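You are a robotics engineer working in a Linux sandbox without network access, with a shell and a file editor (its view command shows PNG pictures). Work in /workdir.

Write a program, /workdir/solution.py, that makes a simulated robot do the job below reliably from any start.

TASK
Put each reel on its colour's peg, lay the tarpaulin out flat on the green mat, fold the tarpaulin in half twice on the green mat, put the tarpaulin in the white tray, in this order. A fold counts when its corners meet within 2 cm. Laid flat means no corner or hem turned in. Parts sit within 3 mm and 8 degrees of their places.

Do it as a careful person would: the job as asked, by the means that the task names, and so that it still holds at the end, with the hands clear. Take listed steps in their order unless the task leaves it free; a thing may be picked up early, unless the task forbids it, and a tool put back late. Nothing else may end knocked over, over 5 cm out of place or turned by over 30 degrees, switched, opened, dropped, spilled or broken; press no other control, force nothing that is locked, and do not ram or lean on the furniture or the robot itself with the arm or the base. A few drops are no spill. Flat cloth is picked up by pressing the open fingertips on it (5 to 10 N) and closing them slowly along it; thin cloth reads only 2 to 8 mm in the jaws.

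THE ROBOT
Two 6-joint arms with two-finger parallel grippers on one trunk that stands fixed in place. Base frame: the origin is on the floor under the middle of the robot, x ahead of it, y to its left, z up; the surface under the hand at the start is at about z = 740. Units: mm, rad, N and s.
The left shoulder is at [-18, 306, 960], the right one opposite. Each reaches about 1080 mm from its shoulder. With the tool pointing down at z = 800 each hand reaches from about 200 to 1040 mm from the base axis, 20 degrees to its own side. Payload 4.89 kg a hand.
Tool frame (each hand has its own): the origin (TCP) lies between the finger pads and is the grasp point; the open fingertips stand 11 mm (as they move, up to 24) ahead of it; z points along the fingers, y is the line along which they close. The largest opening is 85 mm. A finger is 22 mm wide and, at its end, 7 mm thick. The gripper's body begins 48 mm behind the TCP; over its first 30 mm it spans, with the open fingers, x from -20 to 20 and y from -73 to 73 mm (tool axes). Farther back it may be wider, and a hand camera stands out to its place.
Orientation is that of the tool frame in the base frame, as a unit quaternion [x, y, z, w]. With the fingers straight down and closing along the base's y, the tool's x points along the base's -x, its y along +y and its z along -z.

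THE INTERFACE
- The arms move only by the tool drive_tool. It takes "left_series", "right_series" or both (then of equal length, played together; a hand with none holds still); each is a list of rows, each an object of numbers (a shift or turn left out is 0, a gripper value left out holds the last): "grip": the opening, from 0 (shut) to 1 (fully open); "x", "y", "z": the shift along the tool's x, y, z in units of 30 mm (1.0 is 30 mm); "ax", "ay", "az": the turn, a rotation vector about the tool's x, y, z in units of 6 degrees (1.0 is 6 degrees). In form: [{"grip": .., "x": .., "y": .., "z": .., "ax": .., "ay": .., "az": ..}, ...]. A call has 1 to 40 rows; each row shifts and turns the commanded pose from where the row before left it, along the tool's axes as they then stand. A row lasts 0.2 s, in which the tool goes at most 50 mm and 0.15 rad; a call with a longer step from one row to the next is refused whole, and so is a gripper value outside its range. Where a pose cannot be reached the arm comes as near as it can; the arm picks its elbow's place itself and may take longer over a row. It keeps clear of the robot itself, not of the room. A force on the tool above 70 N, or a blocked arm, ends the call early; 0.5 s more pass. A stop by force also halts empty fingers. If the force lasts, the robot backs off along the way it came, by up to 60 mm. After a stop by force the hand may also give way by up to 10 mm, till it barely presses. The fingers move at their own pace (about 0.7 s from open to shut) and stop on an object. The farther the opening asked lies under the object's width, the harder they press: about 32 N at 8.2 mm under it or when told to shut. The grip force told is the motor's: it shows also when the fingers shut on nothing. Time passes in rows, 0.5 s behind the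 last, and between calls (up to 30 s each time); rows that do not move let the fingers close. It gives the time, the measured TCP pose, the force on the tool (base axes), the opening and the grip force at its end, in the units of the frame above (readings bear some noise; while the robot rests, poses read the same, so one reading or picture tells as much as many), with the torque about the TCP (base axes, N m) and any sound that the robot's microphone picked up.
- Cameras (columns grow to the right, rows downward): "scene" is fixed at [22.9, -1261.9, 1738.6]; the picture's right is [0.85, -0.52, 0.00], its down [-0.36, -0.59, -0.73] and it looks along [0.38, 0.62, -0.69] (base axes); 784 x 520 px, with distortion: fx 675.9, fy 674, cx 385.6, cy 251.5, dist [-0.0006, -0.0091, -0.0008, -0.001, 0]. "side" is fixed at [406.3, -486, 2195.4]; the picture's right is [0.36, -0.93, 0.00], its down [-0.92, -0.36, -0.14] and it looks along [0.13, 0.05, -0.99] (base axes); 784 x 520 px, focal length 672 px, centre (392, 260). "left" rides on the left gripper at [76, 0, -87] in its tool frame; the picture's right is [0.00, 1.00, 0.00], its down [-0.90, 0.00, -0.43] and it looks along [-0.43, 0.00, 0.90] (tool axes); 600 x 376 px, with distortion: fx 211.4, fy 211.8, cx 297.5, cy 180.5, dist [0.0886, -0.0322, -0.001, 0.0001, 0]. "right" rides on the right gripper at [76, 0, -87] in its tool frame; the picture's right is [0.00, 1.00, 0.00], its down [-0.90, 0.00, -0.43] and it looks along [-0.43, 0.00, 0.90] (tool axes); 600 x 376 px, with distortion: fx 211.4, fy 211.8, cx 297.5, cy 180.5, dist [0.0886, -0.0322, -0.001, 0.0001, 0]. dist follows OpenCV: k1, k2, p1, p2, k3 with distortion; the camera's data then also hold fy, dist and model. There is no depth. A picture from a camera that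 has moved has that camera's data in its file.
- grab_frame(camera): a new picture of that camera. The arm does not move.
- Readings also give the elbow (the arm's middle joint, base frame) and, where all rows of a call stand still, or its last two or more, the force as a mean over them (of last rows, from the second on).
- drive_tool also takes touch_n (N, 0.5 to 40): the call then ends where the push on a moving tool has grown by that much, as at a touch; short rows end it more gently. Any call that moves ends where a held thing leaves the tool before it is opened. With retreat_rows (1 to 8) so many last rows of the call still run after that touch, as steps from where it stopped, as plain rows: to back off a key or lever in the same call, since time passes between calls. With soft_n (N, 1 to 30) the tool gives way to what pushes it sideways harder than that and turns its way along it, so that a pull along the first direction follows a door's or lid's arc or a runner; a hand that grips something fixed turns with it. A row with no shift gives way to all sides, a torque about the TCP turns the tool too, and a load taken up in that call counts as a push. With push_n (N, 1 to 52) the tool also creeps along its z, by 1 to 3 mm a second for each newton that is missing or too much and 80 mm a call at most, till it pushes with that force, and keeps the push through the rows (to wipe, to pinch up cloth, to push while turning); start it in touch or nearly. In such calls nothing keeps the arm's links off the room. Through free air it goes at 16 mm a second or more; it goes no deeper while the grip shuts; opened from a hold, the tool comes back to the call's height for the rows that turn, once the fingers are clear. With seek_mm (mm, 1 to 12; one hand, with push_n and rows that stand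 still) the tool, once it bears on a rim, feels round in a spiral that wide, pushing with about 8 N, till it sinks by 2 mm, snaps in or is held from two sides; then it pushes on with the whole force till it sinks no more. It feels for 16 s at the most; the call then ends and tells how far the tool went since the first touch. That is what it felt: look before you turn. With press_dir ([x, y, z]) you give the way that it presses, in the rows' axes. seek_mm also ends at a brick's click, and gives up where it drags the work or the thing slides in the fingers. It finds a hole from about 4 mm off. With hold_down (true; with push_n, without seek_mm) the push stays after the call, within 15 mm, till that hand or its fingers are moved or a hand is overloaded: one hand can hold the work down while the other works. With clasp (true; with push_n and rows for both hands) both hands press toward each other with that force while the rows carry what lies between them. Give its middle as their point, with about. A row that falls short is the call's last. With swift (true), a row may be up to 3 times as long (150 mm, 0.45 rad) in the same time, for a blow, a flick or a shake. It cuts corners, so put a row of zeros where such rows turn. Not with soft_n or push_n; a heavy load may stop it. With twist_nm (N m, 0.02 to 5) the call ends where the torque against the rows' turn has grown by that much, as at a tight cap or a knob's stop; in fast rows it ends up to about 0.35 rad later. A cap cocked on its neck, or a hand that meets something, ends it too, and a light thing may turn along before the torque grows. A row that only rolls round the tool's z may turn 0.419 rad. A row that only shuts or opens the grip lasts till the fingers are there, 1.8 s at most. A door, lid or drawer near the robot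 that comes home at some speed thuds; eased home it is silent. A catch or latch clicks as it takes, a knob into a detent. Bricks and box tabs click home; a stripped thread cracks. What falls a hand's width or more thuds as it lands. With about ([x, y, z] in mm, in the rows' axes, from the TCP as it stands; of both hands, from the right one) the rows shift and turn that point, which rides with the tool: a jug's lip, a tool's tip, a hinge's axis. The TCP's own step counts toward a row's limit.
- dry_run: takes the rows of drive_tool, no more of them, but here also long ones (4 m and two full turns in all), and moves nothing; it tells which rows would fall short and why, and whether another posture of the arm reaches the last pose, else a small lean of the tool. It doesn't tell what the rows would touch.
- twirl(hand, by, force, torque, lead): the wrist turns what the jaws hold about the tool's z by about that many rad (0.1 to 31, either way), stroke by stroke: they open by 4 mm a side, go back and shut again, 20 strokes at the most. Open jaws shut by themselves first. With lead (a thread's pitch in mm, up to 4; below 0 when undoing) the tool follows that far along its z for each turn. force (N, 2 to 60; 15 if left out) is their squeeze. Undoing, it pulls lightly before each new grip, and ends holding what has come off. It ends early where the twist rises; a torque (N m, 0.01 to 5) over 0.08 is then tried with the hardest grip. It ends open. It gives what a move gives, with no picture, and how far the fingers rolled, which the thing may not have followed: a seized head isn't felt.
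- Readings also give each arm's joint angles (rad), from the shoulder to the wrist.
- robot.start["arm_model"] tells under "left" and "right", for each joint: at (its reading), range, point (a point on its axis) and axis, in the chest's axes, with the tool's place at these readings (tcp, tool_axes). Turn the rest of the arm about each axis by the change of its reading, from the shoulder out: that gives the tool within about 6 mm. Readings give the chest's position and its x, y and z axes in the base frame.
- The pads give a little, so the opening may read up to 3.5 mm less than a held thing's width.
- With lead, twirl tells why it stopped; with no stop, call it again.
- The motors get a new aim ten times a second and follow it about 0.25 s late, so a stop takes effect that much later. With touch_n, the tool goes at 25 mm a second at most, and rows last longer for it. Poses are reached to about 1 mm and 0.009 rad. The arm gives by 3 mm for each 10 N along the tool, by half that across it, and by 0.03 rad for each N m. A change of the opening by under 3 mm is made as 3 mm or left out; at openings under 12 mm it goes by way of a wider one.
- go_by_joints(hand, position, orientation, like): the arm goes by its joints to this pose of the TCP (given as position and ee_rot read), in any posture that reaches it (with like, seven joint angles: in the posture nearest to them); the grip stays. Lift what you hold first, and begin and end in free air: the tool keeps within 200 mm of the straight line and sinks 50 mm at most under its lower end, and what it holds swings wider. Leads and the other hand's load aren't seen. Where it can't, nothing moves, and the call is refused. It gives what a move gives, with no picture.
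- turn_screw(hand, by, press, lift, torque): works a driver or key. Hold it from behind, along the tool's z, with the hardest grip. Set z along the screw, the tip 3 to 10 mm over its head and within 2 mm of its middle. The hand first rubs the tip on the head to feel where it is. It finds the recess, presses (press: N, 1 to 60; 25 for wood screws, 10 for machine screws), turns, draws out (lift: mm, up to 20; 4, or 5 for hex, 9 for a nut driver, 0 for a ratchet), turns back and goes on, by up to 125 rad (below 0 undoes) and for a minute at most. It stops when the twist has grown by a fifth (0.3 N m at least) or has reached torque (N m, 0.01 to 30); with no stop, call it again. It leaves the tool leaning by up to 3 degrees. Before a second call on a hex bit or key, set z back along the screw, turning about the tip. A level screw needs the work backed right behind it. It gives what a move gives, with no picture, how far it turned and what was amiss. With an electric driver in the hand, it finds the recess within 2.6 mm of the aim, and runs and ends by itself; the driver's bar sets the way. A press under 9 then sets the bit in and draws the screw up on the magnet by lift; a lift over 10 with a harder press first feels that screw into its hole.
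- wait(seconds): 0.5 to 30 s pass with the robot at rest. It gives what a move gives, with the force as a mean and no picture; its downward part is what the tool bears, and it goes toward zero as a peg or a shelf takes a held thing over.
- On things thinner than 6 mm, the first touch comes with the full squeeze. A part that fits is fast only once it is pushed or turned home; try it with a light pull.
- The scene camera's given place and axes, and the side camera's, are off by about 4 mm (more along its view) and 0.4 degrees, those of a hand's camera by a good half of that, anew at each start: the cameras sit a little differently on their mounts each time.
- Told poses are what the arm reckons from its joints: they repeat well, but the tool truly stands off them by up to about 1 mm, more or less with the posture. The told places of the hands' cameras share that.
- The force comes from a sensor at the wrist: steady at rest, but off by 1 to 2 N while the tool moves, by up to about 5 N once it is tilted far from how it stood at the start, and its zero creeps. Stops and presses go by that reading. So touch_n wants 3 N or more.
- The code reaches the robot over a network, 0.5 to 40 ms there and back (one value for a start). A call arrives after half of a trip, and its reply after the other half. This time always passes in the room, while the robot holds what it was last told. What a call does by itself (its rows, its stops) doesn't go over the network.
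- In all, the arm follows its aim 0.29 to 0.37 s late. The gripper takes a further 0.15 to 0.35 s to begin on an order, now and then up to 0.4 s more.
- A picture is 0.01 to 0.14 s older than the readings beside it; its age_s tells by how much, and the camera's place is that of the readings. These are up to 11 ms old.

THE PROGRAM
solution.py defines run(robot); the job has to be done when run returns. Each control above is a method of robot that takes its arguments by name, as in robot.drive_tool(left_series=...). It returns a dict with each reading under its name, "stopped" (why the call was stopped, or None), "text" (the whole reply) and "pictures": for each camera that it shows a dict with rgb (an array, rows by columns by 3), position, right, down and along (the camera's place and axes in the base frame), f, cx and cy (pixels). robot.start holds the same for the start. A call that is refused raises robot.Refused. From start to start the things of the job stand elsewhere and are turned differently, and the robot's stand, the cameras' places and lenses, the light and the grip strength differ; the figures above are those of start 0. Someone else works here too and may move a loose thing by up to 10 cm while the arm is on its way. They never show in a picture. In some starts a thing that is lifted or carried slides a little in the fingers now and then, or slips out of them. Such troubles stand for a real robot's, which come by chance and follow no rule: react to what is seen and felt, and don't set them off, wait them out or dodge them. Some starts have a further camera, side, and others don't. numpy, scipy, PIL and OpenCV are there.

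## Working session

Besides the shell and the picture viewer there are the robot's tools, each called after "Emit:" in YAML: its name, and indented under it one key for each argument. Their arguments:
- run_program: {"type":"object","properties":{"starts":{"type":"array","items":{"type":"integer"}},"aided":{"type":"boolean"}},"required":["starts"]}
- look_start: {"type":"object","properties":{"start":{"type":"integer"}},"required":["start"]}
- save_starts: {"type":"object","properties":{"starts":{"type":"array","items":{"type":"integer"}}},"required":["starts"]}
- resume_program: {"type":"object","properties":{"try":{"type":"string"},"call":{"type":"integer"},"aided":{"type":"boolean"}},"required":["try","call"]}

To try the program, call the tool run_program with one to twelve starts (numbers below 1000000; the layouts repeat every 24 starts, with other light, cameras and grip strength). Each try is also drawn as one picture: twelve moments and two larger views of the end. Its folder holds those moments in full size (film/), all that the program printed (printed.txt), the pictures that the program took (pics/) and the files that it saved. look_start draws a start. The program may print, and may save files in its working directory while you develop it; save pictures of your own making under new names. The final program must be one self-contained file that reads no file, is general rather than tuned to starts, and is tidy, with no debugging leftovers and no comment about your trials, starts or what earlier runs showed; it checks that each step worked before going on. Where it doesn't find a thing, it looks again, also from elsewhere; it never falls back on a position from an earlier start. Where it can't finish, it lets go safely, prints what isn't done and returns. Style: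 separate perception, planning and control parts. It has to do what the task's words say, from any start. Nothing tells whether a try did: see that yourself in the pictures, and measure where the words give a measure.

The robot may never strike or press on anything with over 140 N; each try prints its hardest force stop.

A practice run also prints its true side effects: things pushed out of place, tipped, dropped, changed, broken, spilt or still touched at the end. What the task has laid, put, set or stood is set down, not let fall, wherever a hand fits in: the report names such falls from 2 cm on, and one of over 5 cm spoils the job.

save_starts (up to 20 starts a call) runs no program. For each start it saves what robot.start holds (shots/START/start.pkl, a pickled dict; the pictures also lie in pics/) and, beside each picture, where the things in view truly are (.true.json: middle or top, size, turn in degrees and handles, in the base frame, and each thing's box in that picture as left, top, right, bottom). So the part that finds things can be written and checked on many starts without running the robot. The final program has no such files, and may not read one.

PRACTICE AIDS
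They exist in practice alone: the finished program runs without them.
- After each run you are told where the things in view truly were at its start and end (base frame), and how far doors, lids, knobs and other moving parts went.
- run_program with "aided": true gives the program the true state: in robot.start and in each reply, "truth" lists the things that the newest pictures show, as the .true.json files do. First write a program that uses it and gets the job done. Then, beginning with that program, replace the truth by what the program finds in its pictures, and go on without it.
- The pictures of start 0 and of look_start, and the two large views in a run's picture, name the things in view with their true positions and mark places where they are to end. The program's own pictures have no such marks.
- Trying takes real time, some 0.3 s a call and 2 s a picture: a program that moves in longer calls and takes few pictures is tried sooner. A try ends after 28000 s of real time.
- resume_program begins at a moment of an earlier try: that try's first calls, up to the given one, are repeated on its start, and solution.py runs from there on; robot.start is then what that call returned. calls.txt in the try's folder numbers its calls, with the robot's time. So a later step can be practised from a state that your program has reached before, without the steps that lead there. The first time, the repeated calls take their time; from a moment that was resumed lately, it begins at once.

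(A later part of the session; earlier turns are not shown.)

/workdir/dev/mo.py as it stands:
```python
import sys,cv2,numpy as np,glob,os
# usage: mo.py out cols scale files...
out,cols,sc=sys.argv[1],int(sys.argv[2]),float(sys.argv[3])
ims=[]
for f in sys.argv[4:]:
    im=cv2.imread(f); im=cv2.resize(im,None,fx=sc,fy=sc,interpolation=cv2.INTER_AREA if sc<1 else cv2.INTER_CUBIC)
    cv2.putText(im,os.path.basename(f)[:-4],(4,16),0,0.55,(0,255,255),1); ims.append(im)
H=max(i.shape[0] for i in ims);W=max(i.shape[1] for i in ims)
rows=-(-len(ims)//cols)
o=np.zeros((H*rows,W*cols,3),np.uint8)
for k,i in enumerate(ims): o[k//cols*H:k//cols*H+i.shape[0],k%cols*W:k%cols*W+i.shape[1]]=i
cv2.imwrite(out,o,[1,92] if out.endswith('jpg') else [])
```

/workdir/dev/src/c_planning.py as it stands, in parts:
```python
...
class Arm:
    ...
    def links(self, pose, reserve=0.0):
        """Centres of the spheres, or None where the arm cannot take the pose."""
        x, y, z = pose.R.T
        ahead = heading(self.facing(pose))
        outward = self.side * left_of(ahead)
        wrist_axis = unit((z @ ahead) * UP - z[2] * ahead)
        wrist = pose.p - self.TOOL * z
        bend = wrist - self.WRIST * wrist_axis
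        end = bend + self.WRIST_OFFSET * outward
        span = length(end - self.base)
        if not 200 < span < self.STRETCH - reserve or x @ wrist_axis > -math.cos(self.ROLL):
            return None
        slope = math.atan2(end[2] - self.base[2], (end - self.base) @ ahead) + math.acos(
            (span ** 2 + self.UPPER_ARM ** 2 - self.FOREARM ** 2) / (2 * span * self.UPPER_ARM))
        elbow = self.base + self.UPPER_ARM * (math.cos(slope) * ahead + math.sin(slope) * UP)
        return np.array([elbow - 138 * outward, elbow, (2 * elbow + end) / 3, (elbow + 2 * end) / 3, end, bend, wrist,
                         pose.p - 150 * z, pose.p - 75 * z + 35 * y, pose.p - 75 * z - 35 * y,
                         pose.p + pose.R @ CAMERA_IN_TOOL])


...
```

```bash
        if self.pose(hand).p[2] > pose.p[2] + 12 and self.holds_reel(hand):
            self.hold_still([hand], 3, push_n=6, seek_mm=5, press_dir=list(-pose.R[2]))
        return self.pose(hand).p[2] < pose.p[2] + 4

    def set_down(self, hand):
        """Lower what the hand holds till it touches, let go and rise."""
        pose = self.pose(hand)
        self.follow({hand: [raised(pose, MAT_Z - self.tips(hand)[2])]}, 10, touch_n=4)
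        self.grip([hand], REEL_RELEASE)
        self.rise([hand])


def other_hand(hand):
    return HANDS[1 - HANDS.index(hand)]


EOF
cat > e_job.py <<'EOF'
# ======================================================================
# The job
# ======================================================================

class Job:
    """The steps of the job, each checked before the next begins."""

    def __init__(self, robot):
        self.rig = Rig(robot)
        self.space = self.hands = self.tray = self.pegs = self.sheet = None
        self.reels = {}
        self.seated = set()
        self.folds_done = 0

    def steps(self):
        return ([('finding the mat, the tray and the reels', self.survey)]
                + [(f'the {colour} reel on its peg', lambda colour=colour: self.put_on_peg(colour))
                   for colour in COLOURS]
                + [('laying the tarpaulin out', self.lay_out), ('the first fold', self.fold),
                   ('the second fold', self.fold), ('the tarpaulin in the tray', self.stow)])

    # ---- looking

    def search(self, find, point, height, what, yaw=None):
        """Look down at point, and then from places around it, till find(view) gives something."""
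        mat = self.space.mat
        yaw = mat.angle if yaw is None else yaw
        for a, b, rise in ((0, 0, 1.0), (-60, 40, 1.15), (60, -60, 1.15), (0, -140, 1.3), (-120, 0, 1.3)):
            spot = at_height(point + a * mat.u + b * mat.v, MAT_Z)
            view = self.rig.look(self.hands, spot, rise * height, yaw, ahead=0.19 * height)
            found = None if view is None else find(view)
            if found is not None:
                return found
        raise Failed(f'{what} was not found')

    def survey(self):
        start = self.rig.robot.start
        views = [View(camera, picture) for camera, picture in start['pictures'].items()]
        found = find_mat(views) or find_mat(views + [self.rig.view(camera) for camera in start['pictures']])
        if not found:
            raise Failed('the mat was not found')
        self.space = self.rig.space = Workspace(start, *found)
        self.hands = self.space.hands_near(self.space.mat.centre)

        def overview(view):
            found = find_mat([view])
            pegs = found and find_pegs(view, found[0].grown(330))
            return (view, found, pegs) if pegs else None

        view, found, self.pegs = self.search(overview, self.space.mat.centre, 470, 'the tray')
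        self.space = self.rig.space = Workspace(start, *found)
        self.tarp = found[1]
        self.note_reels(view, self.space.mat.grown(120))
        self.locate_tray(self.space.mat.at(0, self.space.mat.local(np.mean(list(self.pegs.values()), 0))[1]))

    def locate_tray(self, near):
        def tray_and_pegs(view):
            pegs = find_pegs(view, Rect(near, self.space.mat.angle, (600, 500)))
            tray = pegs and find_tray(view, pegs)
            return (tray, pegs) if tray else None

        self.tray, self.pegs = self.search(tray_and_pegs, near, 430, 'the tray')

    def note_reels(self, view, area):
        for colour in set(COLOURS) - self.seated:
            place = find_reel(view, area, colour, self.pegs)
            if place is not None:
                self.reels[colour] = place

    def calibrate(self, hand):
        """Learn how the hand's camera sits on its mount, from the free discs seen from four sides."""
        free = [colour for colour in COLOURS if colour not in self.seated]
        facing = bearing(self.tray.outline.centre - self.space.arms[hand].base)
        sightings = []
        for yaw in facing + np.radians([135, 45, -45, -135]):
            rearmost = min(free, key=lambda colour, yaw=yaw: self.pegs[colour] @ heading(yaw))
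            view = self.rig.look([hand], self.pegs[rearmost], 175, yaw)
            for colour in free if view else ():
                disc = find_round_top(view, at_height(self.pegs[colour], TRAY_FLOOR_Z), colour, DISC_RADIUS, 20)
                if disc:
                    sightings.append((view, colour, *disc))
        if len({id(sighting[0]) for sighting in sightings}) < 3:
            self.locate_tray(self.tray.outline.centre)
            raise Failed('the pegs were not seen from enough sides')
        self.rig.mounts[hand], pegs = fit_mount(sightings)
        self.pegs.update(pegs)

    # ---- the reels

    def put_on_peg(self, colour):
        for attempts_left in range(5, -1, -1):
            try:
                return self.try_reel(colour)
            except Failed as failure:
                if not attempts_left:
                    raise
                print(f'{colour} reel, once more: {failure}')
                self.reels.pop(colour, None)

    def reel_plan(self, colour):
        others = [place for name, place in self.reels.items() if name != colour]
        plan = plan_reel(self.space, self.hands, self.reels[colour], self.pegs[colour], others, self.tray)
        if plan is None:
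            raise Failed('no hand can take it to its peg')
        return plan

    def try_reel(self, colour):
        rig, mat = self.rig, self.space.mat
        if colour not in self.reels:
            def reel_in(view):
                self.note_reels(view, mat.grown(260))
                return self.reels.get(colour)

            self.search(reel_in, mat.centre, 470, 'it')
        plan = self.reel_plan(colour)
        if plan.hand not in rig.mounts:
            self.calibrate(plan.hand)
        guess = at_height(self.reels[colour], MAT_Z + REEL_HEIGHT)
        view = rig.look([plan.hand], guess, 145, plan.yaw)
        top = view and find_round_top(view, guess, colour, REEL_RADIUS, 20)
        if not top:
            raise Failed('it does not stand where it was seen')
        self.note_reels(view, Rect(guess, 0.0, (220, 220)))
        self.reels[colour] = centre = top[0] - REEL_HEIGHT / 2 * UP
        plan = self.reel_plan(colour)
        pick = reel_pose(centre, plan.pick_axes)
        if not rig.take_reel(plan.hand, pick):
            raise Failed('the fingers missed it')
        try:
            self.seat(colour, plan)
        except Failed:
            if rig.holds_reel(plan.hand):
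                rig.rise([plan.hand])
                rig.travel({plan.hand: Pose(at_height(pick.p, rig.pose(plan.hand).p[2]), pick.R)})
                rig.set_down(plan.hand)
            rig.rise([plan.hand], REEL_RELEASE)
            self.locate_tray(self.tray.outline.centre)
            raise
        self.seated.add(colour)
        del self.reels[colour]

    def seat(self, colour, plan):
        rig, peg = self.rig, at_height(self.pegs[colour], TRAY_FLOOR_Z)
        rig.travel({plan.hand: camera_over(peg, reel_pose(at_height(peg, REEL_CARRY_Z), plan.place_axes))})
        disc = find_round_top(rig.view(plan.hand), peg, colour, DISC_RADIUS, 20)
        if not disc:
            raise Failed('its peg is not where it was seen')
        self.pegs[colour] = peg = disc[0]
        if not rig.seat_reel(plan.hand, reel_pose(peg + REEL_HEIGHT / 2 * UP, plan.place_axes)):
            raise Failed('it did not go down over the peg')
        rig.grip([plan.hand], REEL_RELEASE)
        rig.rise([plan.hand])
        if not reel_is_seated(rig.view(plan.hand), peg, colour):
            raise Failed('it is not seen on its peg')

    # ---- the tarpaulin

    def measure(self, expected):
        """Look at the tarpaulin as a whole."""
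        def whole_sheet(view):
            sheet = find_sheet(view, expected, MAT_Z + 1.5 * 2 ** self.folds_done)
            return sheet if sheet and view.project(sheet.rect.grown(8).corners() + MAT_Z * UP)[1].all() else None

        depth = np.ptp(self.space.mat.local(expected.corners())[:, 0])
        self.sheet = self.search(whole_sheet, expected.centre, 1.15 * depth + 85, 'the tarpaulin')

    def slide_to(self, place):
        plan = place and plan_slide(self.space, self.sheet.rect, place)
        if not plan:
            raise Failed('no hand can bring the tarpaulin to a good place')
        self.rig.slide(plan)
        self.measure(place)

    def lay_out(self):
        mat = self.space.mat
        expected = Rect(self.tarp, mat.angle + math.pi / 2, TARP_SIZE)
        sheet = self.search(lambda view: find_sheet(view, expected, MAT_Z), mat.at(0, MAT_SIZE[1] / 2 - 40), 480,
                            'the tarpaulin')
        edge = sheet.corners[0] - sheet.corners[3]
        inward = left_of(unit(edge))
        rect = Rect((sheet.corners[0] + sheet.corners[3] + inward * TARP_SIZE[0]) / 2, bearing(inward), TARP_SIZE)
        self.sheet = sheet._replace(rect=rect)
        for _ in range(4):
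            self.slide_to(place_for_fold(self.space, self.sheet.rect, 0, mat.centre))
            if mat.margin(self.sheet.corners) > 2:
                return
        raise Failed('it does not lie on the mat')

    def fold(self):
        for _ in range(4):
            plan = plan_fold(self.space, self.sheet.corners, self.folds_done)
            if plan is None:
                self.slide_to(place_for_fold(self.space, self.sheet.rect, self.folds_done, self.sheet.rect.centre))
            elif self.rig.pinch(plan):
                self.rig.lay(plan)
                self.folds_done += 1
                return self.measure(plan.result)
            else:
                self.rig.unpinch(plan)
                self.measure(self.sheet.rect)
        raise Failed('the hands got no hold of the tarpaulin')

    def stow(self):
        self.locate_tray(self.tray.outline.centre)
        for _ in range(5):
            place = place_for_stowing(self.space, self.sheet.rect, self.tray)
            beside = abs(place.local(self.sheet.rect.centre)[1]) < 20 and abs(place.angle - self.sheet.rect.angle) < 0.12
            plan = beside and plan_stowing(self.space, self.sheet, self.tray)
            if not plan:
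                self.slide_to(place)
            elif self.rig.pinch(plan):
                self.rig.lay(plan)
                return self.measure(plan.result)
            else:
                self.rig.unpinch(plan)
                self.measure(self.sheet.rect)
        raise Failed('the hand got no hold of the tarpaulin')

    def let_go(self):
        """Set down whatever is held, and take both hands away."""
        if self.space is None:
            return
        for hand in HANDS:
            if 1.2 < self.rig.opening(hand) < REEL_RELEASE - 4:
                self.rig.set_down(hand)
        for hand in HANDS:
            self.rig.park(hand, [self.rig.pose(other_hand(hand))])


def run(robot):
    job = Job(robot)
    steps = job.steps()
    for number, (_, step) in enumerate(steps):
        try:
            step()
        except (Failed, robot.Refused) as failure:
            print(f'Stopped: {failure}.')
            print('Not done: ' + '; '.join(name for name, _ in steps[number:]) + '.')
            break
    else:
        print('Done.')
    job.let_go()
EOF
cat > z_harness.py <<'EOF'


# ---------------------------------------------------------------- dev harness
import time as _time, traceback as _tb, pickle as _pk
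np.set_printoptions(precision=1, suppress=True, linewidth=200)
_STARTS = [(555,-81),(559,399),(459,456),(562,486),(453,476),(442,472),(488,478),(481,432),(565,346),(635,371),(571,491),(631,499),(443,407),(504,473),(480,364),(618,452),(569,317),(485,430),(555,294),(427,363),(548,463),(434,354),(480,447),(593,432)]
def log(*a):
    with open('log.txt', 'a') as f: print(*a, file=f)
class _Robot:
    def __init__(s, r):
        s.r = r; s.start = r.start; s.Refused = r.Refused; s.truth = r.start.get('truth'); s.n = 0; s.t0 = _time.time(); s.clock = 0
    def __getattr__(s, k):
        f = getattr(s.r, k)
        def call(**kw):
            s.n += 1
            r = f(**kw)
            s.clock = r.get('clock', s.clock)
            if r.get('truth'): s.truth = r['truth']
            hs = [h for h in HANDS if f'{h}_series' in kw]
            if k == 'grab_frame': log(f'  #{s.n} grab {kw["camera"]}')
            else: log(f'  #{s.n} t{s.clock} r{_time.time()-s.t0:.0f} {len(kw[hs[0]+"_series"]) if hs else k} rows', {a: b for a, b in kw.items() if 'series' not in a}, *[(h[0], r[h+'_position'], r[h+'_force'], r[h+'_opening']) for h in hs], ('STOP ' + r['stopped'][:150]) if r.get('stopped') else '')
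            return r
        return call
    def thing(s, name):
        return next((t for t in s.truth or [] if t['name'] == name), None)
def _tarp(R, tag):
    t = R.thing('tarpaulin')
    if not t: return
    c = np.array(t['own_corners'])
    g = {f'{i}{j}': (c[i]-c[j]).round().astype(int).tolist() for i in range(4) for j in range(i+1, 4) if np.linalg.norm(c[i]-c[j]) < 100}
    log('TARP', tag, c.astype(int).tolist(), 'top', t['top_z'], 'open', t['lies_open'], g, 'MAX', round(max([np.linalg.norm(v) for v in g.values()] + [0]), 1))
def _after(cls, name, fn):
    old = getattr(cls, name)
    def new(self, *a, **k):
        r = old(self, *a, **k); fn(self, r, *a, **k); return r
    setattr(cls, name, new)
def _before(cls, name, fn):
    old = getattr(cls, name)
    def new(self, *a, **k):
        fn(self, *a, **k); return old(self, *a, **k)
    setattr(cls, name, new)
def _rect(r): return f'[{r.centre[:2]} {math.degrees(r.angle):.1f} {r.size}]'
def _m(job, r, exp):
    log('SHEET', job.folds_done, _rect(job.sheet.rect), 'exp', _rect(exp), job.sheet.corners[:, :2].round().astype(int).tolist(), f'fill {job.sheet.fill:.3f}')
    _tarp(job.rig.robot, f'f{job.folds_done}')
_after(Job, 'measure', _m)
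_after(Job, 'survey', lambda j, r: log('SURVEY mat', _rect(j.space.mat), 'limit', round(j.space.limit), 'bay', _rect(j.tray.bay), 'tray', _rect(j.tray.outline), {k: v[:2] for k, v in j.reels.items()}))
_after(Job, 'calibrate', lambda j, r, h: log('CALIB', h, j.rig.mounts[h], {k: v[:2] for k, v in j.pegs.items()}))
def _tk(rig, hand, pose):
    t = [x['centre'] for x in rig.robot.truth or [] if 'reel' in x['name'] and apart(x['centre'], pose.p) < 20]
    log('TAKE', hand, pose.p, np.degrees(yaw_and_lean(pose.R)[0]).round(), 'true', t)
_before(Rig, 'take_reel', _tk)
_after(Rig, 'seat_reel', lambda rig, r, hand, pose: log('SEAT', r, pose.p, rig.pose(hand).p - pose.p))
_before(Rig, 'slide', lambda rig, p: log('SLIDE', p.hand, p.poses[0].p, p.poses[-1].p, _rect(p.result)))
def _pn(rig, r, p):
    log('PINCH', r, {h: (p.spots[h][:2], round(math.degrees(yaw_and_lean(p.axes[h])[0])), (yaw_and_lean(p.axes[h])[1][:2]*10).round(), rig.opening(h), rig.tips(h) - p.spots[h]) for h in p.spots}, 'dir', round(math.degrees(bearing(p.direction)), 1), np.array(p.track)[[2, -1], 0])
    if WATCH:
        rig.view('scene'); _tarp(rig.robot, 'pinched')
_after(Rig, 'pinch', _pn)
WATCH = True
_print = print
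def print(*a, **k):
    _print(*a, **k)
    if 'file' not in k: log('PRINT', *a)
_run = run
def run(robot):
    k = min(range(24), key=lambda i: apart(_STARTS[i], robot.start['left_position']))
    v = variant(k); globals().update(v)
    log('LAYOUT', k, v, _time.strftime('%H:%M:%S'))
    R = _Robot(robot)
    try: (globals().get('experiment') or _run)(R)
    except Exception: log('CRASH', _tb.format_exc()); _print('CRASH')
    log('END', _time.strftime('%H:%M:%S'), R.clock)
EOF
cd /workdir; cat > dev/build.sh <<'EOF'
#!/bin/bash
# build.sh [variant file] : dev build ; build.sh final : clean build
cd /workdir
if [ "$1" = final ]; then cat dev/src/[a-e]_*.py > solution.py; else cat dev/src/[a-e]_*.py dev/src/z_harness.py ${1:-dev/v0.py} > solution.py; fi
python3 -c "import ast;ast.parse(open('/workdir/solution.py').read())" && wc -l solution.py; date
EOF
chmod +x dev/build.sh; echo "def variant(k): return {}" > dev/v0.py
cat > dev/t7.py <<'EOF'
import sys,pickle,json,glob,time
exec(''.join(open(f).read() for f in sorted(glob.glob('dev/src/[a-e]_*.py'))))
np.set_printoptions(precision=0,suppress=True,linewidth=200)
def rs(r): return None if r is None else f'[{space.mat.local(r.centre)} {math.degrees(r.angle-space.mat.angle):.0f}]'
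def ps(p): return None if p is None else ' '.join(f'{h[0]}:{space.mat.local(p.spots[h])} y{math.degrees(yaw_and_lean(p.axes[h])[0]):.0f} l{length(yaw_and_lean(p.axes[h])[1]):.1f}' for h in p.spots)+f' ->{rs(p.result)}'
seen=set()
for i in range(24):
    s=pickle.load(open(f'shots/{i}/start.pkl','rb'))
    T={}
    for f in glob.glob(f'shots/{i}/pics/*true.json'):
        for t in json.load(open(f))['things']: T.setdefault(t['name'],t)
    mat=Rect(T['green mat']['top'],math.radians(T['green mat']['yaw']+90),MAT_SIZE)
    tarp=np.array(T['tarpaulin']['centre'])
    space=Workspace(s,mat,tarp)
    o=Rect(mat.at(5,-335),mat.angle,TRAY_SIZE); tray=Tray(o,Rect(mat.at(43,-335),mat.angle,(242,198)))
    reels={c:np.array(T[c+' strap reel']['centre']) for c in COLOURS}
    out=[]
    for k,c in enumerate(COLOURS):
        p=plan_reel(space,space.hands_near(mat.centre),reels[c],mat.at(-120,-335+(k-1.5)*49.2,745),[reels[d] for d in COLOURS[k+1:]],tray)
        out.append(p and f'{p.hand[0]}{math.degrees(p.yaw):.0f}/{math.degrees(yaw_and_lean(p.place_axes)[0]):.0f}/{length(yaw_and_lean(p.place_axes)[1]):.1f}')
    t=time.time()
    now=Rect(tarp,mat.angle+math.pi/2,TARP_SIZE)
    pl=place_for_fold(space,now,0,mat.centre); sl=pl and plan_slide(space,now,pl)
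    print(i,mat.centre[:2],out,'slide',sl and (sl.hand,mat.local(sl.poses[0].p)),rs(pl))
    if tuple(mat.centre) in seen or not pl: continue
    seen.add(tuple(mat.centre))
    f1=plan_fold(space,pl.corners(),0); print('    f1',ps(f1))
    r=f1.result; f2=plan_fold(space,r.corners(),1)
    if not f2:
        r=place_for_fold(space,r,1,r.centre); print('    move',rs(r)); f2=r and plan_fold(space,r.corners(),1)
    print('    f2',ps(f2))
    if not f2: continue
    r=place_for_stowing(space,f2.result,tray); sl=plan_slide(space,f2.result,r)
    c=r.corners(); st=plan_stowing(space,Sheet(r,c,np.array([r.at(r.size[0]/2,0)]),1),tray)
    print('    stow',sl and sl.hand,rs(r),ps(st),round(time.time()-t,1))
EOF
python3 dev/t7.py
```

```text
0 [ 636. -438.] [None, None, 'r62/62/0.3', 'r-135/-135/0.0'] slide ('right', array([160., 233.])) [[0. 0.] 0]
    f1 l:[-113.    0.] y-45 l0.2 r:[113.  -0.] y135 l0.0 ->[[ 0. 27.] 90]
    move [[ 0. 20.] 0]
    f2 l:[-68.  20.] y-45 l0.3 r:[68. 20.] y135 l0.0 ->[[-0. 40.] 90]
    stow right [[  43. -122.] -90] r:[  43. -164.] y-45 l0.0 ->[[  43. -335.] -90] 0.8
1 [760. 190.] ['l90/90/0.0', 'l-90/-90/0.0', 'l-120/-90/0.0', 'l-90/-90/0.0'] slide ('left', array([111., 242.])) [[0. 0.] 0]
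    f1 l:[113.   0.] y-0 l0.1 r:[-113.    0.] y0 l0.2 ->[[  0. -27.] -90]
    f2 l:[ 0. 41.] y-90 l0.0 r:[  0. -95.] y90 l0.0 ->[[-20. -27.] -180]
    stow left [[  43. -122.] -90] r:[  43. -164.] y0 l0.0 ->[[  43. -335.] -90] 0.0
2 [710. 240.] ['l-90/-90/0.0', 'l-90/-90/0.0', 'l-90/-90/0.0', 'l-90/-90/0.0'] slide ('left', array([ 96., 239.])) [[0. 0.] 0]
    f1 l:[113.   0.] y-0 l0.0 r:[-113.    0.] y0 l0.1 ->[[  0. -27.] -90]
    f2 l:[ 0. 41.] y-90 l0.0 r:[  0. -95.] y90 l0.0 ->[[-20. -27.] -180]
    stow left [[  43. -122.] -90] r:[  43. -164.] y0 l0.0 ->[[  43. -335.] -90] 0.0
3 [710. 240.] ['l-90/-90/0.0', 'l-90/-90/0.0', 'l-90/-90/0.0', 'l-90/-90/0.0'] slide ('left', array([100., 240.])) [[0. 0.] 0]
4 [710. 290.] ['l-90/-90/0.0', 'l-90/-90/0.0', 'l-45/-90/0.0', 'l-90/-90/0.0'] slide ('left', array([139., 222.])) [[0. 0.] 0]
    f1 l:[113.   0.] y-0 l0.0 r:[-113.    0.] y0 l0.1 ->[[  0. -27.] -90]
    f2 l:[ 0. 41.] y-90 l0.0 r:[  0. -95.] y90 l0.0 ->[[-20. -27.] -180]
    stow left [[  43. -122.] -90] r:[  43. -164.] y0 l0.0 ->[[  43. -335.] -90] 0.0
5 [660. 290.] ['l-90/-90/0.0', 'l-90/-90/0.0', 'l-90/-90/0.0', 'l-90/-90/0.0'] slide ('left', array([139., 233.])) [[0. 0.] 0]
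    f1 l:[113.   0.] y-0 l0.0 r:[-113.    0.] y0 l0.1 ->[[  0. -27.] -90]
    f2 l:[ 0. 41.] y-90 l0.0 r:[  0. -95.] y90 l0.0 ->[[-20. -27.] -180]
    stow left [[  43. -122.] -90] r:[  43. -164.] y0 l0.0 ->[[  43. -335.] -90] 0.0
6 [760. 240.] ['l-90/-90/0.0', 'l-90/-90/0.0', 'l-90/-90/0.0', 'l-90/-90/0.0'] slide ('left', array([140., 224.])) [[0. 0.] 0]
    f1 l:[113.   0.] y-0 l0.0 r:[-113.    0.] y0 l0.1 ->[[  0. -27.] -90]
    f2 l:[ 0. 41.] y-90 l0.0 r:[  0. -95.] y90 l0.0 ->[[-20. -27.] -180]
    stow left [[  43. -122.] -90] r:[  43. -164.] y0 l0.0 ->[[  43. -335.] -90] 0.0
7 [760. 190.] ['l60/90/0.0', 'l-90/-90/0.0', 'l-90/-90/0.0', 'l-90/-90/0.0'] slide ('left', array([171., 236.])) [[0. 0.] 0]
8 [560. 140.] ['l-90/-90/0.0', 'l-30/-90/0.0', 'l-45/-90/0.0', 'l-90/-90/0.0'] slide ('left', array([ 87., 244.])) [[0. 0.] 0]
    f1 l:[113.   0.] y-0 l0.0 r:[-113.    0.] y0 l0.1 ->[[  0. -27.] -90]
    f2 l:[ 0. 41.] y-90 l0.0 r:[  0. -95.] y90 l0.0 ->[[-20. -27.] -180]
    stow left [[  43. -122.] -90] r:[  43. -164.] y0 l0.0 ->[[  43. -335.] -90] 0.0
9 [710. 140.] ['l90/90/0.0', 'l-90/-90/0.0', 'l-90/-90/0.0', 'l-90/-90/0.0'] slide ('left', array([ 87., 229.])) [[0. 0.] 0]
    f1 l:[113.   0.] y-0 l0.1 r:[-113.    0.] y0 l0.2 ->[[  0. -27.] -90]
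    f2 l:[ 0. 41.] y-90 l0.0 r:[  0. -95.] y90 l0.0 ->[[-20. -27.] -180]
    stow left [[  43. -122.] -90] r:[  43. -164.] y0 l0.0 ->[[  43. -335.] -90] 0.0
10 [710. 190.] ['l-90/-90/0.0', 'l-90/-90/0.0', 'l-90/-90/0.0', 'l-90/-90/0.0'] slide ('left', array([144., 241.])) [[0. 0.] 0]
    f1 l:[113.   0.] y-0 l0.0 r:[-113.    0.] y0 l0.1 ->[[  0. -27.] -90]
    f2 l:[ 0. 41.] y-90 l0.0 r:[  0. -95.] y90 l0.0 ->[[-20. -27.] -180]
    stow left [[  43. -122.] -90] r:[  43. -164.] y0 l0.0 ->[[  43. -335.] -90] 0.0
11 [810. 240.] ['l90/90/0.0', 'l-90/-90/0.0', 'l-90/-90/0.0', 'l-90/-90/0.0'] slide ('left', array([118., 223.])) [[0. 0.] 0]
    f1 l:[113.   0.] y-0 l0.2 r:[-113.    0.] y0 l0.3 ->[[  0. -27.] -90]
    f2 l:[ 0. 41.] y-90 l0.0 r:[  0. -95.] y90 l0.2 ->[[-20. -27.] -180]
    stow left [[  43. -122.] -90] r:[  43. -164.] y0 l0.2 ->[[  43. -335.] -90] 0.0
12 [710. 240.] ['l-90/-90/0.0', 'l-90/-90/0.0', 'l-90/-90/0.0', 'l-90/-90/0.0'] slide ('left', array([ 87., 222.])) [[0. 0.] 0]
13 [660. 190.] ['l-135/-90/0.0', 'l-90/-90/0.0', 'l-90/-90/0.0', 'l-90/-90/0.0'] slide ('left', array([158., 226.])) [[0. 0.] 0]
    f1 l:[113.   0.] y-0 l0.0 r:[-113.    0.] y0 l0.1 ->[[  0. -27.] -90]
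    f2 l:[ 0. 41.] y-90 l0.0 r:[  0. -95.] y90 l0.0 ->[[-20. -27.] -180]
    stow left [[  43. -122.] -90] r:[  43. -164.] y0 l0.0 ->[[  43. -335.] -90] 0.0
14 [560. 140.] ['l-90/-90/0.0', 'l-90/-90/0.0', 'l-90/-90/0.0', 'l-90/-90/0.0'] slide ('left', array([ 92., 240.])) [[0. 0.] 0]
15 [710. 240.] ['l-90/-90/0.0', 'l-90/-90/0.0', 'l-90/-90/0.0', 'l-90/-90/0.0'] slide ('left', array([152., 232.])) [[0. 0.] 0]
16 [710. 140.] ['l90/90/0.0', 'l-90/-90/0.0', 'l-90/-90/0.0', 'l-90/-90/0.0'] slide ('left', array([136., 243.])) [[0. 0.] 0]
17 [660. 290.] ['l-90/-90/0.0', 'l-90/-90/0.0', 'l-90/-90/0.0', 'l-90/-90/0.0'] slide ('left', array([156., 228.])) [[0. 0.] 0]
18 [710. 140.] ['l90/90/0.0', 'r-90/-90/0.0', 'l-90/-90/0.0', 'l-90/-90/0.0'] slide ('left', array([ 58., 224.])) [[0. 0.] 0]
19 [560. 140.] ['l-90/-90/0.0', 'l-90/-90/0.0', 'l-90/-90/0.0', 'l-90/-90/0.0'] slide ('left', array([138., 233.])) [[0. 0.] 0]
20 [710. 190.] ['l-60/-90/0.0', 'l-90/-90/0.0', 'l-90/-90/0.0', 'l-90/-90/0.0'] slide ('left', array([132., 242.])) [[0. 0.] 0]
21 [710. 190.] ['l-90/-90/0.0', 'l-90/-90/0.0', 'l-90/-90/0.0', 'l-90/-90/0.0'] slide ('left', array([ 83., 225.])) [[0. 0.] 0]
22 [660. 190.] ['l-90/-90/0.0', 'l-60/-90/0.0', 'l-90/-90/0.0', 'l-90/-90/0.0'] slide ('left', array([160., 243.])) [[0. 0.] 0]
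23 [810. 240.] ['l90/90/0.0', 'l-90/-90/0.0', 'l-90/-90/0.0', 'l-90/-90/0.0'] slide ('left', array([ 82., 241.])) [[0. 0.] 0]
```

```bash
cd /workdir; sed -i 's/if not 200 < span/if not 140 < span/' dev/src/c_planning.py; python3 dev/t7.py | head -1; dev/build.sh
```

```text
0 [ 636. -438.] ['r-135/-135/0.0', 'r-135/-135/0.0', 'r-135/-135/0.0', 'r-135/-135/0.0'] slide ('right', array([160., 233.])) [[0. 0.] 0]
1228 solution.py
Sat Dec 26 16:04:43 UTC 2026
```

Emit:
run_program:
  starts: [14,0,11]
  aided: true

```text
start 14: the program ran to its end; ended at 20 s after 15 calls; force stops 0; side effects: none; picture: runs/013_start14/film.png
truly, at the start (base frame, mm): red strap reel middle [715.0, -22.0, 755.0], turned -157.0 degrees; yellow strap reel middle [448.0, 1.0, 755.0], turned 14.0 degrees; green strap reel middle [564.0, 137.0, 755.0], turned -129.0 degrees; black strap reel middle [570.0, 60.0, 755.0], turned -123.0 degrees; tarpaulin middle [517.0, 470.0, 741.0], its own corners [[692.0, 598.0, 719.0], [354.0, 599.0, 764.0], [335.0, 341.0, 741.0], [695.0, 341.0, 744.0]], 100% lying open; green mat top [560.0, 140.0, 742.0], turned -90.0 degrees; white tray top [603.0, -195.0, 745.0], turned -90.0 degrees; white tray middle [565.0, -195.0, 758.0], turned -90.0 degrees; bearing packet middle [590.0, -355.0, 749.0], turned -96.0 degrees; spare servo middle [482.0, -355.0, 750.0], turned -82.0 degrees
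truly, at the end (base frame, mm): red strap reel middle [715.0, -22.0, 755.0], turned -157.0 degrees; yellow strap reel middle [448.0, 1.0, 755.0], turned 14.0 degrees; green strap reel middle [564.0, 137.0, 755.0], turned -129.0 degrees; black strap reel middle [570.0, 60.0, 755.0], turned -123.0 degrees; tarpaulin middle [517.0, 470.0, 741.0], its own corners [[692.0, 598.0, 719.0], [354.0, 599.0, 764.0], [335.0, 341.0, 741.0], [695.0, 341.0, 744.0]], 100% lying open; green mat top [560.0, 140.0, 742.0], turned -90.0 degrees; white tray top [603.0, -195.0, 745.0], turned -90.0 degrees; spares box left front ear middle [475.0, -437.0, 741.0], turned to -0.0 degrees (shut 90.0, open 0.0); spares box front wall middle [475.0, -550.0, 741.0], turned to -0.0 degrees (shut 90.0, open 0.0); spares box wall top middle [445.0, -550.0, 741.0], turned to -0.0 degrees (shut 90.0, open 0.0); spare servo middle [482.0, -355.0, 750.0], turned -82.0 degrees; spares box inner wall middle [416.0, -550.0, 741.0], turned to -0.0 degrees (shut 90.0, open 0.0); spares box left side middle [564.0, -437.0, 741.0], turned to -0.0 degrees (shut 90.0, open 0.0); spares box middle [564.0, -550.0, 741.0], turned -90.0 degrees; bearing packet middle [590.0, -355.0, 749.0], turned -96.0 degrees; spares box left back ear middle [652.0, -437.0, 741.0], turned to 0.0 degrees (shut 90.0, open 0.0)
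truly, parts that move: spares box left front ear turns from 90 (shut) to 0 (open) degrees: -0 at the start, -0 to -0 on the way, -0 at the end; spares box front wall turns from 90 (shut) to 0 (open) degrees: -0 at the start, -0 to -0 on the way, -0 at the end; spares box wall top turns from 90 (shut) to 0 (open) degrees: -0 at the start, -0 to -0 on the way, -0 at the end; spares box inner wall turns from 90 (shut) to 0 (open) degrees: -0 at the start, -0 to -0 on the way, -0 at the end; spares box left side turns from 90 (shut) to 0 (open) degrees: -0 at the start, -0 to -0 on the way, -0 at the end; spares box left back ear turns from 90 (shut) to 0 (open) degrees: 0 at the start, 0 to 0 on the way, 0 at the end
Stopped: the tray was not found.
Not done: finding the mat, the tray and the reels; the black reel on its peg; the green reel on its peg; the yellow reel on its peg; the red reel on its peg; laying the tarpaulin out; the first fold; the second fold; the tarpaulin in the tray.

start 0: the program ran to its end; ended at 253 s after 125 calls; force stops 0; side effects: none; picture: runs/013_start0/film.png
truly, at the start (base frame, mm): red strap reel middle [610.0, -623.0, 755.0], turned -151.0 degrees; yellow strap reel middle [541.0, -532.0, 755.0], turned -167.0 degrees; green strap reel middle [606.0, -323.0, 755.0], turned -153.0 degrees; black strap reel middle [485.0, -445.0, 755.0], turned 73.0 degrees; tarpaulin middle [882.0, -227.0, 741.0], its own corners [[1109.0, -261.0, 745.0], [856.0, -9.0, 743.0], [664.0, -189.0, 745.0], [917.0, -445.0, 741.0]], 100% lying open; green mat top [636.0, -438.0, 742.0], turned -135.0 degrees; white tray top [430.0, -706.0, 745.0], turned -135.0 degrees; white tray middle [403.0, -679.0, 758.0], turned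 -135.0 degrees; bearing packet middle [308.0, -810.0, 749.0], turned -141.0 degrees; spare servo middle [232.0, -733.0, 750.0], turned -127.0 degrees; spares box left side middle [231.0, -849.0, 741.0], turned to -0.0 degrees (shut 90.0, open 0.0); spares box left back ear middle [293.0, -912.0, 741.0], turned to 0.0 degrees (shut 90.0, open 0.0); spares box left front ear middle [168.0, -786.0, 741.0], turned to -0.0 degrees (shut 90.0, open 0.0)
truly, at the end (base frame, mm): red strap reel middle [366.0, -538.0, 758.0], turned -151.0 degrees; yellow strap reel middle [331.0, -573.0, 758.0], turned -167.0 degrees; green strap reel middle [297.0, -608.0, 758.0], turned -152.0 degrees; black strap reel middle [262.0, -642.0, 758.0], turned 73.0 degrees; tarpaulin middle [434.0, -708.0, 753.0], its own corners [[527.0, -757.0, 746.0], [511.0, -728.0, 750.0], [541.0, -732.0, 747.0], [529.0, -725.0, 746.0]], 26% lying open; green mat top [636.0, -438.0, 742.0], turned -135.0 degrees; white tray top [430.0, -706.0, 745.0], turned -135.0 degrees; white tray middle [403.0, -679.0, 758.0], turned -135.0 degrees; bearing packet middle [308.0, -810.0, 749.0], turned -141.0 degrees; spare servo middle [232.0, -733.0, 750.0], turned -127.0 degrees; spares box left side middle [231.0, -849.0, 741.0], turned to -0.0 degrees (shut 90.0, open 0.0); spares box left front ear middle [168.0, -786.0, 741.0], turned to -0.0 degrees (shut 90.0, open 0.0); spares box left back ear middle [293.0, -912.0, 741.0], turned to 0.0 degrees (shut 90.0, open 0.0); spares box left lid wing middle [350.0, -982.0, 741.0], turned to 0.0 degrees (shut 90.0, open 0.0)
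truly, parts that move: spares box left side turns from 90 (shut) to 0 (open) degrees: -0 at the start, -0 to -0 on the way, -0 at the end; spares box left back ear turns from 90 (shut) to 0 (open) degrees: 0 at the start, 0 to 0 on the way, 0 at the end; spares box left front ear turns from 90 (shut) to 0 (open) degrees: -0 at the start, -0 to -0 on the way, -0 at the end; spares box front wall turns from 90 (shut) to 0 (open) degrees: -0 at the start, -0 to -0 on the way, -0 at the end; spares box wall top turns from 90 (shut) to 0 (open) degrees: -0 at the start, -0 to -0 on the way, -0 at the end; spares box left lid wing turns from 90 (shut) to 0 (open) degrees: 0 at the start, 0 to 0 on the way, 0 at the end; spares box inner wall turns from 90 (shut) to 0 (open) degrees: -0 at the start, -0 to -0 on the way, -0 at the end; spares box back wall turns from 90 (shut) to 0 (open) degrees: -0 at the start, -0 to -0 on the way, -0 at the end
Done.

start 11: the program ran to its end; ended at 123 s after 97 calls; force stops 0; side effects: none; picture: runs/013_start11/film.png
truly, at the start (base frame, mm): red strap reel middle [861.0, 227.0, 755.0], turned 114.0 degrees; yellow strap reel middle [831.0, 55.0, 755.0], turned -160.0 degrees; green strap reel middle [770.0, 235.0, 755.0], turned -39.0 degrees; black strap reel middle [821.0, 147.0, 755.0], turned 113.0 degrees; tarpaulin middle [860.0, 553.0, 741.0], its own corners [[1050.0, 689.0, 740.0], [690.0, 696.0, 736.0], [675.0, 426.0, 744.0], [1036.0, 419.0, 741.0]], 100% lying open; green mat top [810.0, 240.0, 742.0], turned -90.0 degrees; white tray top [853.0, -95.0, 745.0], turned -90.0 degrees; white tray middle [815.0, -95.0, 758.0], turned -90.0 degrees; spare servo middle [732.0, -255.0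, 750.0], turned -82.0 degrees; spares box left front ear middle [725.0, -337.0, 741.0], turned to -0.0 degrees (shut 90.0, open 0.0); bearing packet middle [840.0, -255.0, 749.0], turned -96.0 degrees
truly, at the end (base frame, mm): red strap reel middle [861.0, 227.0, 755.0], turned 114.0 degrees; yellow strap reel middle [831.0, 55.0, 755.0], turned -160.0 degrees; green strap reel middle [690.0, -120.0, 758.0], turned -40.0 degrees; black strap reel middle [690.0, -169.0, 758.0], turned 113.0 degrees; tarpaulin middle [860.0, 553.0, 741.0], its own corners [[1050.0, 689.0, 740.0], [690.0, 696.0, 736.0], [675.0, 426.0, 744.0], [1036.0, 419.0, 741.0]], 100% lying open; green mat top [810.0, 240.0, 742.0], turned -90.0 degrees; white tray top [853.0, -95.0, 745.0], turned -90.0 degrees
truly, parts that move: spares box left front ear turns from 90 (shut) to 0 (open) degrees: -0 at the start, -0 to -0 on the way, -0 at the end; spares box left side turns from 90 (shut) to 0 (open) degrees: -0 at the start, -0 to -0 on the way, -0 at the end; spares box left back ear turns from 90 (shut) to 0 (open) degrees: 0 at the start, 0 to 0 on the way, 0 at the end; spares box inner wall turns from 90 (shut) to 0 (open) degrees: -0 at the start, -0 to -0 on the way, -0 at the end; spares box wall top turns from 90 (shut) to 0 (open) degrees: -0 at the start, -0 to -0 on the way, -0 at the end; spares box front wall turns from 90 (shut) to 0 (open) degrees: -0 at the start, -0 to -0 on the way, -0 at the end
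green reel, once more: it is not seen on its peg
green reel, once more: it was not found
green reel, once more: it was not found
green reel, once more: it was not found
green reel, once more: it was not found
Stopped: it was not found.
Not done: the green reel on its peg; the yellow reel on its peg; the red reel on its peg; laying the tarpaulin out; the first fold; the second fold; the tarpaulin in the tray.
```

```bash
cd /workdir; for r in $(ls -d runs/* | tail -3); do echo == $r; grep -v "^  #" $r/log.txt | cut -c1-260; grep STOP $r/log.txt | grep -v touch_n | cut -c1-300; done
```

```text
== runs/013_start0
LAYOUT 0 {} 16:05:29
SURVEY mat [[ 635.2 -444.3] -45.0 [330. 410.]] limit 420 bay [[ 430.5 -710.7] -45.2 [235.8 200. ]] tray [[ 400.8 -680.8] -45.2 [317.1 201.7]] {'yellow': array([ 541.3, -537.1]), 'green': array([ 609.1, -325.3]), 'black': array([ 486.4, -448.1]), 'red': array([
CALIB right [ 1.2 -1.2 -5.2 -2.  -3.1  3.1] {'black': array([ 262.3, -642.1]), 'green': array([ 297.1, -607.3]), 'yellow': array([ 331.8, -572.6]), 'red': array([ 366.5, -537.9])}
TAKE right [ 484.9 -444.4  771. ] -135.0 true [[485.0, -445.0, 755.0]]
SEAT True [ 262.5 -641.7  774. ] [ 0.1 -0.4  0. ]
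TAKE right [ 606.4 -322.3  771. ] -135.0 true [[606.0, -323.0, 755.0]]
SEAT True [ 297.  -607.6  774. ] [ 0.2 -0.2 -0.5]
TAKE right [ 541.1 -531.5  771. ] -135.0 true [[541.0, -532.0, 755.0]]
SEAT True [ 331.9 -572.6  774. ] [-0.1  0.1 -0.1]
TAKE right [ 609.6 -623.   771. ] -135.0 true [[610.0, -623.0, 755.0]]
SEAT True [ 366.4 -537.8  774. ] [-0.1  0.1  0.4]
SLIDE right [ 917.1 -380.2  761. ] [ 476.1 -476.1  761. ] [[ 635.2 -444.3] -45.0 [270. 360.]]
SHEET 0 [[ 621.9 -441.8] -41.8 [265.6 351.9]] exp [[ 635.2 -444.3] -45.0 [270. 360.]] [[411, -483], [602, -666], [836, -399], [639, -220]] fill 1.014
TARP f0 [[602, -669, 743], [839, -398, 743], [640, -218, 744], [409, -484, 743]] top 752.0 open 1.0 {} MAX 0
PINCH True {'left': (array([ 538.4, -369.1]), -41, array([ 1., -1.]), 3.1, array([ 1.1, -1.2,  2.4])), 'right': (array([ 705.5, -514.5]), 139, array([0., 0.]), 2.4, array([0.6, 0. , 0.7]))} dir 49.0 [-119.6   89.4]
TARP pinched [[622, -651, 743], [820, -412, 743], [613, -239, 744], [428, -463, 743]] top 764.0 open 0.85 {} MAX 0
SHEET 1 [[ 623.5 -422.3] 47.6 [166.5 260.6]] exp [[ 639.3 -421.9] 49.0 [175.9 265.5]] [[663, -577], [777, -444], [583, -278], [472, -391]] fill 1.027
TARP f1 [[663, -580, 743], [701, -527, 743], [470, -393, 743], [500, -412, 758]] top 776.0 open 0.48 {'01': [-38, -53, 0], '23': [-30, 19, -15]} MAX 65.2
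SLIDE right [ 623.5 -422.3  761. ] [ 621.1 -430.2  761. ] [[ 621.1 -430.2] -45.0 [166.5 260.6]]
SHEET 1 [[ 618.8 -424.8] -35.1 [168.8 260.1]] exp [[ 621.1 -430.2] -45.0 [166.5 260.6]] [[472, -480], [615, -581], [762, -364], [627, -274]] fill 1.023
TARP f1 [[470, -480, 743], [528, -514, 743], [627, -272, 743], [609, -308, 746]] top 774.0 open 0.48 {'01': [-58, 34, 0], '23': [18, 36, -3]} MAX 67.2
PINCH True {'left': (array([ 566.7, -390.3]), -37, array([ 2., -1.]), 3.1, array([ 2.3, -2.6,  1.2])), 'right': (array([ 666.4, -465.2]), 143, array([-2.,  1.]), 3.1, array([-0.3,  1.1,  1.6]))} dir 53.1 [-103.1   56.3]
TARP pinched [[484, -458, 743], [539, -500, 743], [608, -290, 743], [594, -323, 749]] top 770.0 open 0.41 {'01': [-55, 42, 0], '23': [14, 33, -6]} MAX 69.2
SHEET 2 [[ 632.7 -425.2] 51.3 [123.1 177.7]] exp [[ 628.2 -412.3] 53.1 [128.9 168.7]] [[667, -530], [736, -432], [606, -321], [522, -417]] fill 1.064
TARP f2 [[519, -418, 743], [547, -420, 743], [558, -388, 743], [563, -384, 743]] top 773.0 open 0.24 {'01': [-28, 2, 0], '02': [-39, -30, 0], '03': [-44, -34, 0], '12': [-11, -32, 0], '13': [-16, -36, 0], '23': [-5, -4, 0]} MAX 55.6
SLIDE right [ 588.2 -410.7  761. ] [ 615.3 -582.6  761. ] [[ 572.6 -563.3] 225.0 [123.1 177.7]]
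SHEET 2 [[ 577.3 -562.5] -139.6 [126.1 168.2]] exp [[ 572.6 -563.3] 225.0 [123.1 177.7]] [[571, -459], [476, -538], [583, -669], [680, -584]] fill 1.067
TARP f2 [[684, -586, 743], [658, -581, 743], [643, -609, 743], [635, -613, 743]] top 777.0 open 0.24 {'01': [26, -5, 0], '02': [41, 23, 0], '03': [49, 27, 0], '12': [15, 28, 0], '13': [23, 32, 0], '23': [8, 4, 0]} MAX 55.9
PINCH True {'right': (array([ 545.1, -589.8]), -50, array([0., 0.]), 7.7, array([-0., -0.,  0.]))} dir -134.8 [201.9 201.9]
TARP pinched [[670, -594, 743], [652, -587, 743], [637, -614, 743], [631, -618, 743]] top 781.0 open 0.21 {'01': [18, -7, 0], '02': [33, 20, 0], '03': [39, 24, 0], '12': [15, 27, 0], '13': [21, 31, 0], '23': [6, 4, 0]} MAX 45.8
SHEET 2 [[ 435.  -705.9] -144.0 [135.5 163.2]] exp [[ 429.  -706.9] -139.6 [126.1 168.2]] [[440, -599], [335, -680], [426, -813], [539, -732]] fill 1.070
TARP f2 [[527, -757, 746], [511, -728, 750], [541, -732, 747], [529, -725, 746]] top 773.0 open 0.26 {'01': [16, -29, -4], '02': [-14, -25, -1], '03': [-2, -32, 0], '12': [-30, 4, 3], '13': [-18, -3, 4], '23': [12, -7, 1]} MAX 33.4
PRINT Done.
END 16:17:49 252.6
== runs/013_start11
LAYOUT 11 {} 16:05:29
SURVEY mat [[807.5 230. ] 0.0 [330. 410.]] limit 420 bay [[850.4 -97.7] -0.3 [236.9 200. ]] tray [[808.9 -97.5] -0.3 [326.3 207.9]] {'black': array([819.5, 141.3]), 'green': array([768.3, 231.9]), 'yellow': array([831.2,  47. ]), 'red': array([861.4, 223.9])}
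CALIB left [ 2.3  0.6  6.4  0.5 -0.7 -1.7] {'black': array([ 690.6, -168.2]), 'green': array([ 690.6, -119.3]), 'yellow': array([690.6, -70.3]), 'red': array([690.6, -21.4])}
TAKE left [821.5 147.1 771. ] 90.0 true [[821.0, 147.0, 755.0]]
SEAT True [ 690.3 -168.5  774. ] [-0.4  0.1 -0.2]
TAKE left [770.2 235.1 771. ] -90.0 true [[770.0, 235.0, 755.0]]
SEAT True [ 690.2 -119.6  774. ] [ 0.2 -0.5 -0.5]
PRINT green reel, once more: it is not seen on its peg
PRINT green reel, once more: it was not found
PRINT green reel, once more: it was not found
PRINT green reel, once more: it was not found
PRINT green reel, once more: it was not found
PRINT Stopped: it was not found.
PRINT Not done: the green reel on its peg; the yellow reel on its peg; the red reel on its peg; laying the tarpaulin out; the first fold; the second fold; the tarpaulin in the tray.
END 16:09:28 123.2
== runs/013_start14
LAYOUT 14 {} 16:05:29
PRINT Stopped: the tray was not found.
PRINT Not done: finding the mat, the tray and the reels; the black reel on its peg; the green reel on its peg; the yellow reel on its peg; the red reel on its peg; laying the tarpaulin out; the first fold; the second fold; the tarpaulin in the tray.
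END 16:06:06 20.2
```

```bash
cd /workdir; ls runs/013_start0/pics/*.png | xargs -n1 basename | tr '\n' ' '; python3 dev/mo.py dev/o.jpg 4 0.72 $(ls runs/013_start0/pics/*right.png | tail -8) $(ls runs/013_start0/film/* | sed -n '6,7p') $(ls runs/013_start14/pics/*left.png | sed -n '2,2p') $(ls runs/013_start11/pics/*left.png | sed -n '13,13p'); grep -n "#" runs/013_start0/log.txt | sed -n '62,90p' | cut -c1-200
```

```text
000_left.png 000_right.png 000_scene.png 000_side.png 002_right.png 005_right.png 007_right.png 010_right.png 012_right.png 015_right.png 022_right.png 030_right.png 032_right.png 040_right.png 047_right.png 049_right.png 057_right.png 064_right.png 066_right.png 074_right.png 081_right.png 084_right.png 093_right.png 100_scene.png 108_right.png 117_right.png 123_scene.png 130_right.png 133_right.png 141_right.png 147_scene.png 152_right.png 72:  #62 t89.0 r179 1 rows {} ('r', [367.2, -538.2, 818.8], [0.0, 0.0, 0.0], 28.1) 
73:  #63 t91.8 r186 10 rows {'touch_n': 4} ('r', [366.3, -537.7, 774.4], [-0.3, 0.0, 0.5], 28.1) STOP stopped in row 10 (right hand): the force on the tool changed by as much as was asked; the command
75:  #64 t93.1 r190 1 rows {} ('r', [366.2, -537.6, 774.3], [0.1, 0.3, 0.3], 38.4) 
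76:  #65 t94.4 r191 3 rows {} ('r', [366.6, -537.9, 827.4], [0.3, -0.1, 0.0], 38.4) 
77:  #66 grab right
78:  #67 t98.2 r198 15 rows {} ('r', [740.2, -317.5, 1135.1], [0.1, -0.2, -0.1], 85.2) 
79:  #68 grab right
81:  #69 t103.8 r208 24 rows {} ('r', [919.2, -380.7, 823.7], [-0.1, -0.1, 0.2], 68.4) 
82:  #70 t105.1 r210 3 rows {} ('r', [916.7, -380.7, 766.6], [0.2, -0.1, 0.1], 68.4) 
83:  #71 t106.4 r215 3 rows {'push_n': 5.0} ('r', [916.7, -380.8, 760.5], [0.1, 0.2, 1.9], 68.4) 
84:  #72 t115.0 r248 39 rows {'push_n': 5.0} ('r', [476.8, -475.6, 760.1], [1.1, 0.7, 5.7], 68.9) 
85:  #73 t116.2 r253 3 rows {} ('r', [475.6, -475.3, 819.0], [0.1, -0.1, 0.0], 68.4) 
86:  #74 t119.3 r257 12 rows {} ('r', [636.5, -445.6, 1050.2], [-0.2, 0.1, -0.3], 85.2) 
87:  #75 grab right
90:  #76 t124.9 r265 24 rows {} ('l', [536.4, -367.8, 827.6], [-0.5, 0.5, -0.1], 50.4) ('r', [706.0, -514.8, 827.5], [0.3, -0.2, 0.4], 50.4) 
91:  #77 t126.2 r269 3 rows {} ('l', [537.3, -368.0, 769.7], [-0.2, 0.2, -0.2], 50.4) ('r', [706.4, -514.8, 768.9], [0.3, 0.1, 0.4], 50.4) 
92:  #78 t127.5 r272 3 rows {'push_n': 7.0} ('l', [537.7, -368.5, 765.1], [-0.4, 0.1, 8.0], 50.9) ('r', [706.2, -514.6, 764.4], [-1.2, 0.7, 8.6], 50.9) 
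93:  #79 t136.3 r312 9 rows {'push_n': 7.0} ('l', [537.6, -368.7, 769.6], [0.7, -0.5, 7.5], 3.1) ('r', [706.0, -514.4, 768.0], [-0.8, 0.6, 6.4], 2.4) 
95:  #80 grab scene
97:  #81 t144.6 r357 34 rows {} ('l', [604.0, -293.4, 770.4], [1.3, -0.7, 4.3], 3.1) ('r', [771.6, -438.3, 767.5], [-0.2, 0.0, 0.4], 2.4) 
98:  #82 t147.5 r372 1 rows {} ('l', [604.0, -293.8, 773.2], [1.1, 0.4, -2.6], 25.7) ('r', [771.9, -438.1, 768.5], [-0.2, -0.1, 2.3], 26.9) 
99:  #83 t149.1 r376 5 rows {} ('l', [620.6, -262.3, 826.1], [1.6, 0.3, -2.2], 25.7) ('r', [793.0, -412.1, 830.9], [-0.5, 0.1, 0.4], 26.4) 
100:  #84 t152.8 r380 15 rows {} ('l', [321.2, 102.9, 1040.6], [0.0, -0.3, -0.8], 85.2) 
101:  #85 t158.3 r389 24 rows {} ('r', [638.0, -421.4, 1058.9], [0.0, 0.1, -0.2], 85.2) 
102:  #86 grab right
106:  #87 t164.7 r398 24 rows {} ('r', [622.7, -422.8, 823.9], [-0.2, -0.3, 0.6], 67.9) 
107:  #88 t165.9 r401 3 rows {} ('r', [623.3, -422.0, 766.0], [0.1, 0.4, 0.2], 68.4) 
108:  #89 t167.2 r405 3 rows {'push_n': 5.0} ('r', [623.3, -422.2, 761.6], [0.1, 0.0, 2.4], 68.4) 
109:  #90 t171.5 r424 18 rows {'push_n': 5.0} ('r', [621.9, -430.1, 761.2], [-0.3, 0.7, 3.5], 68.4) 
```

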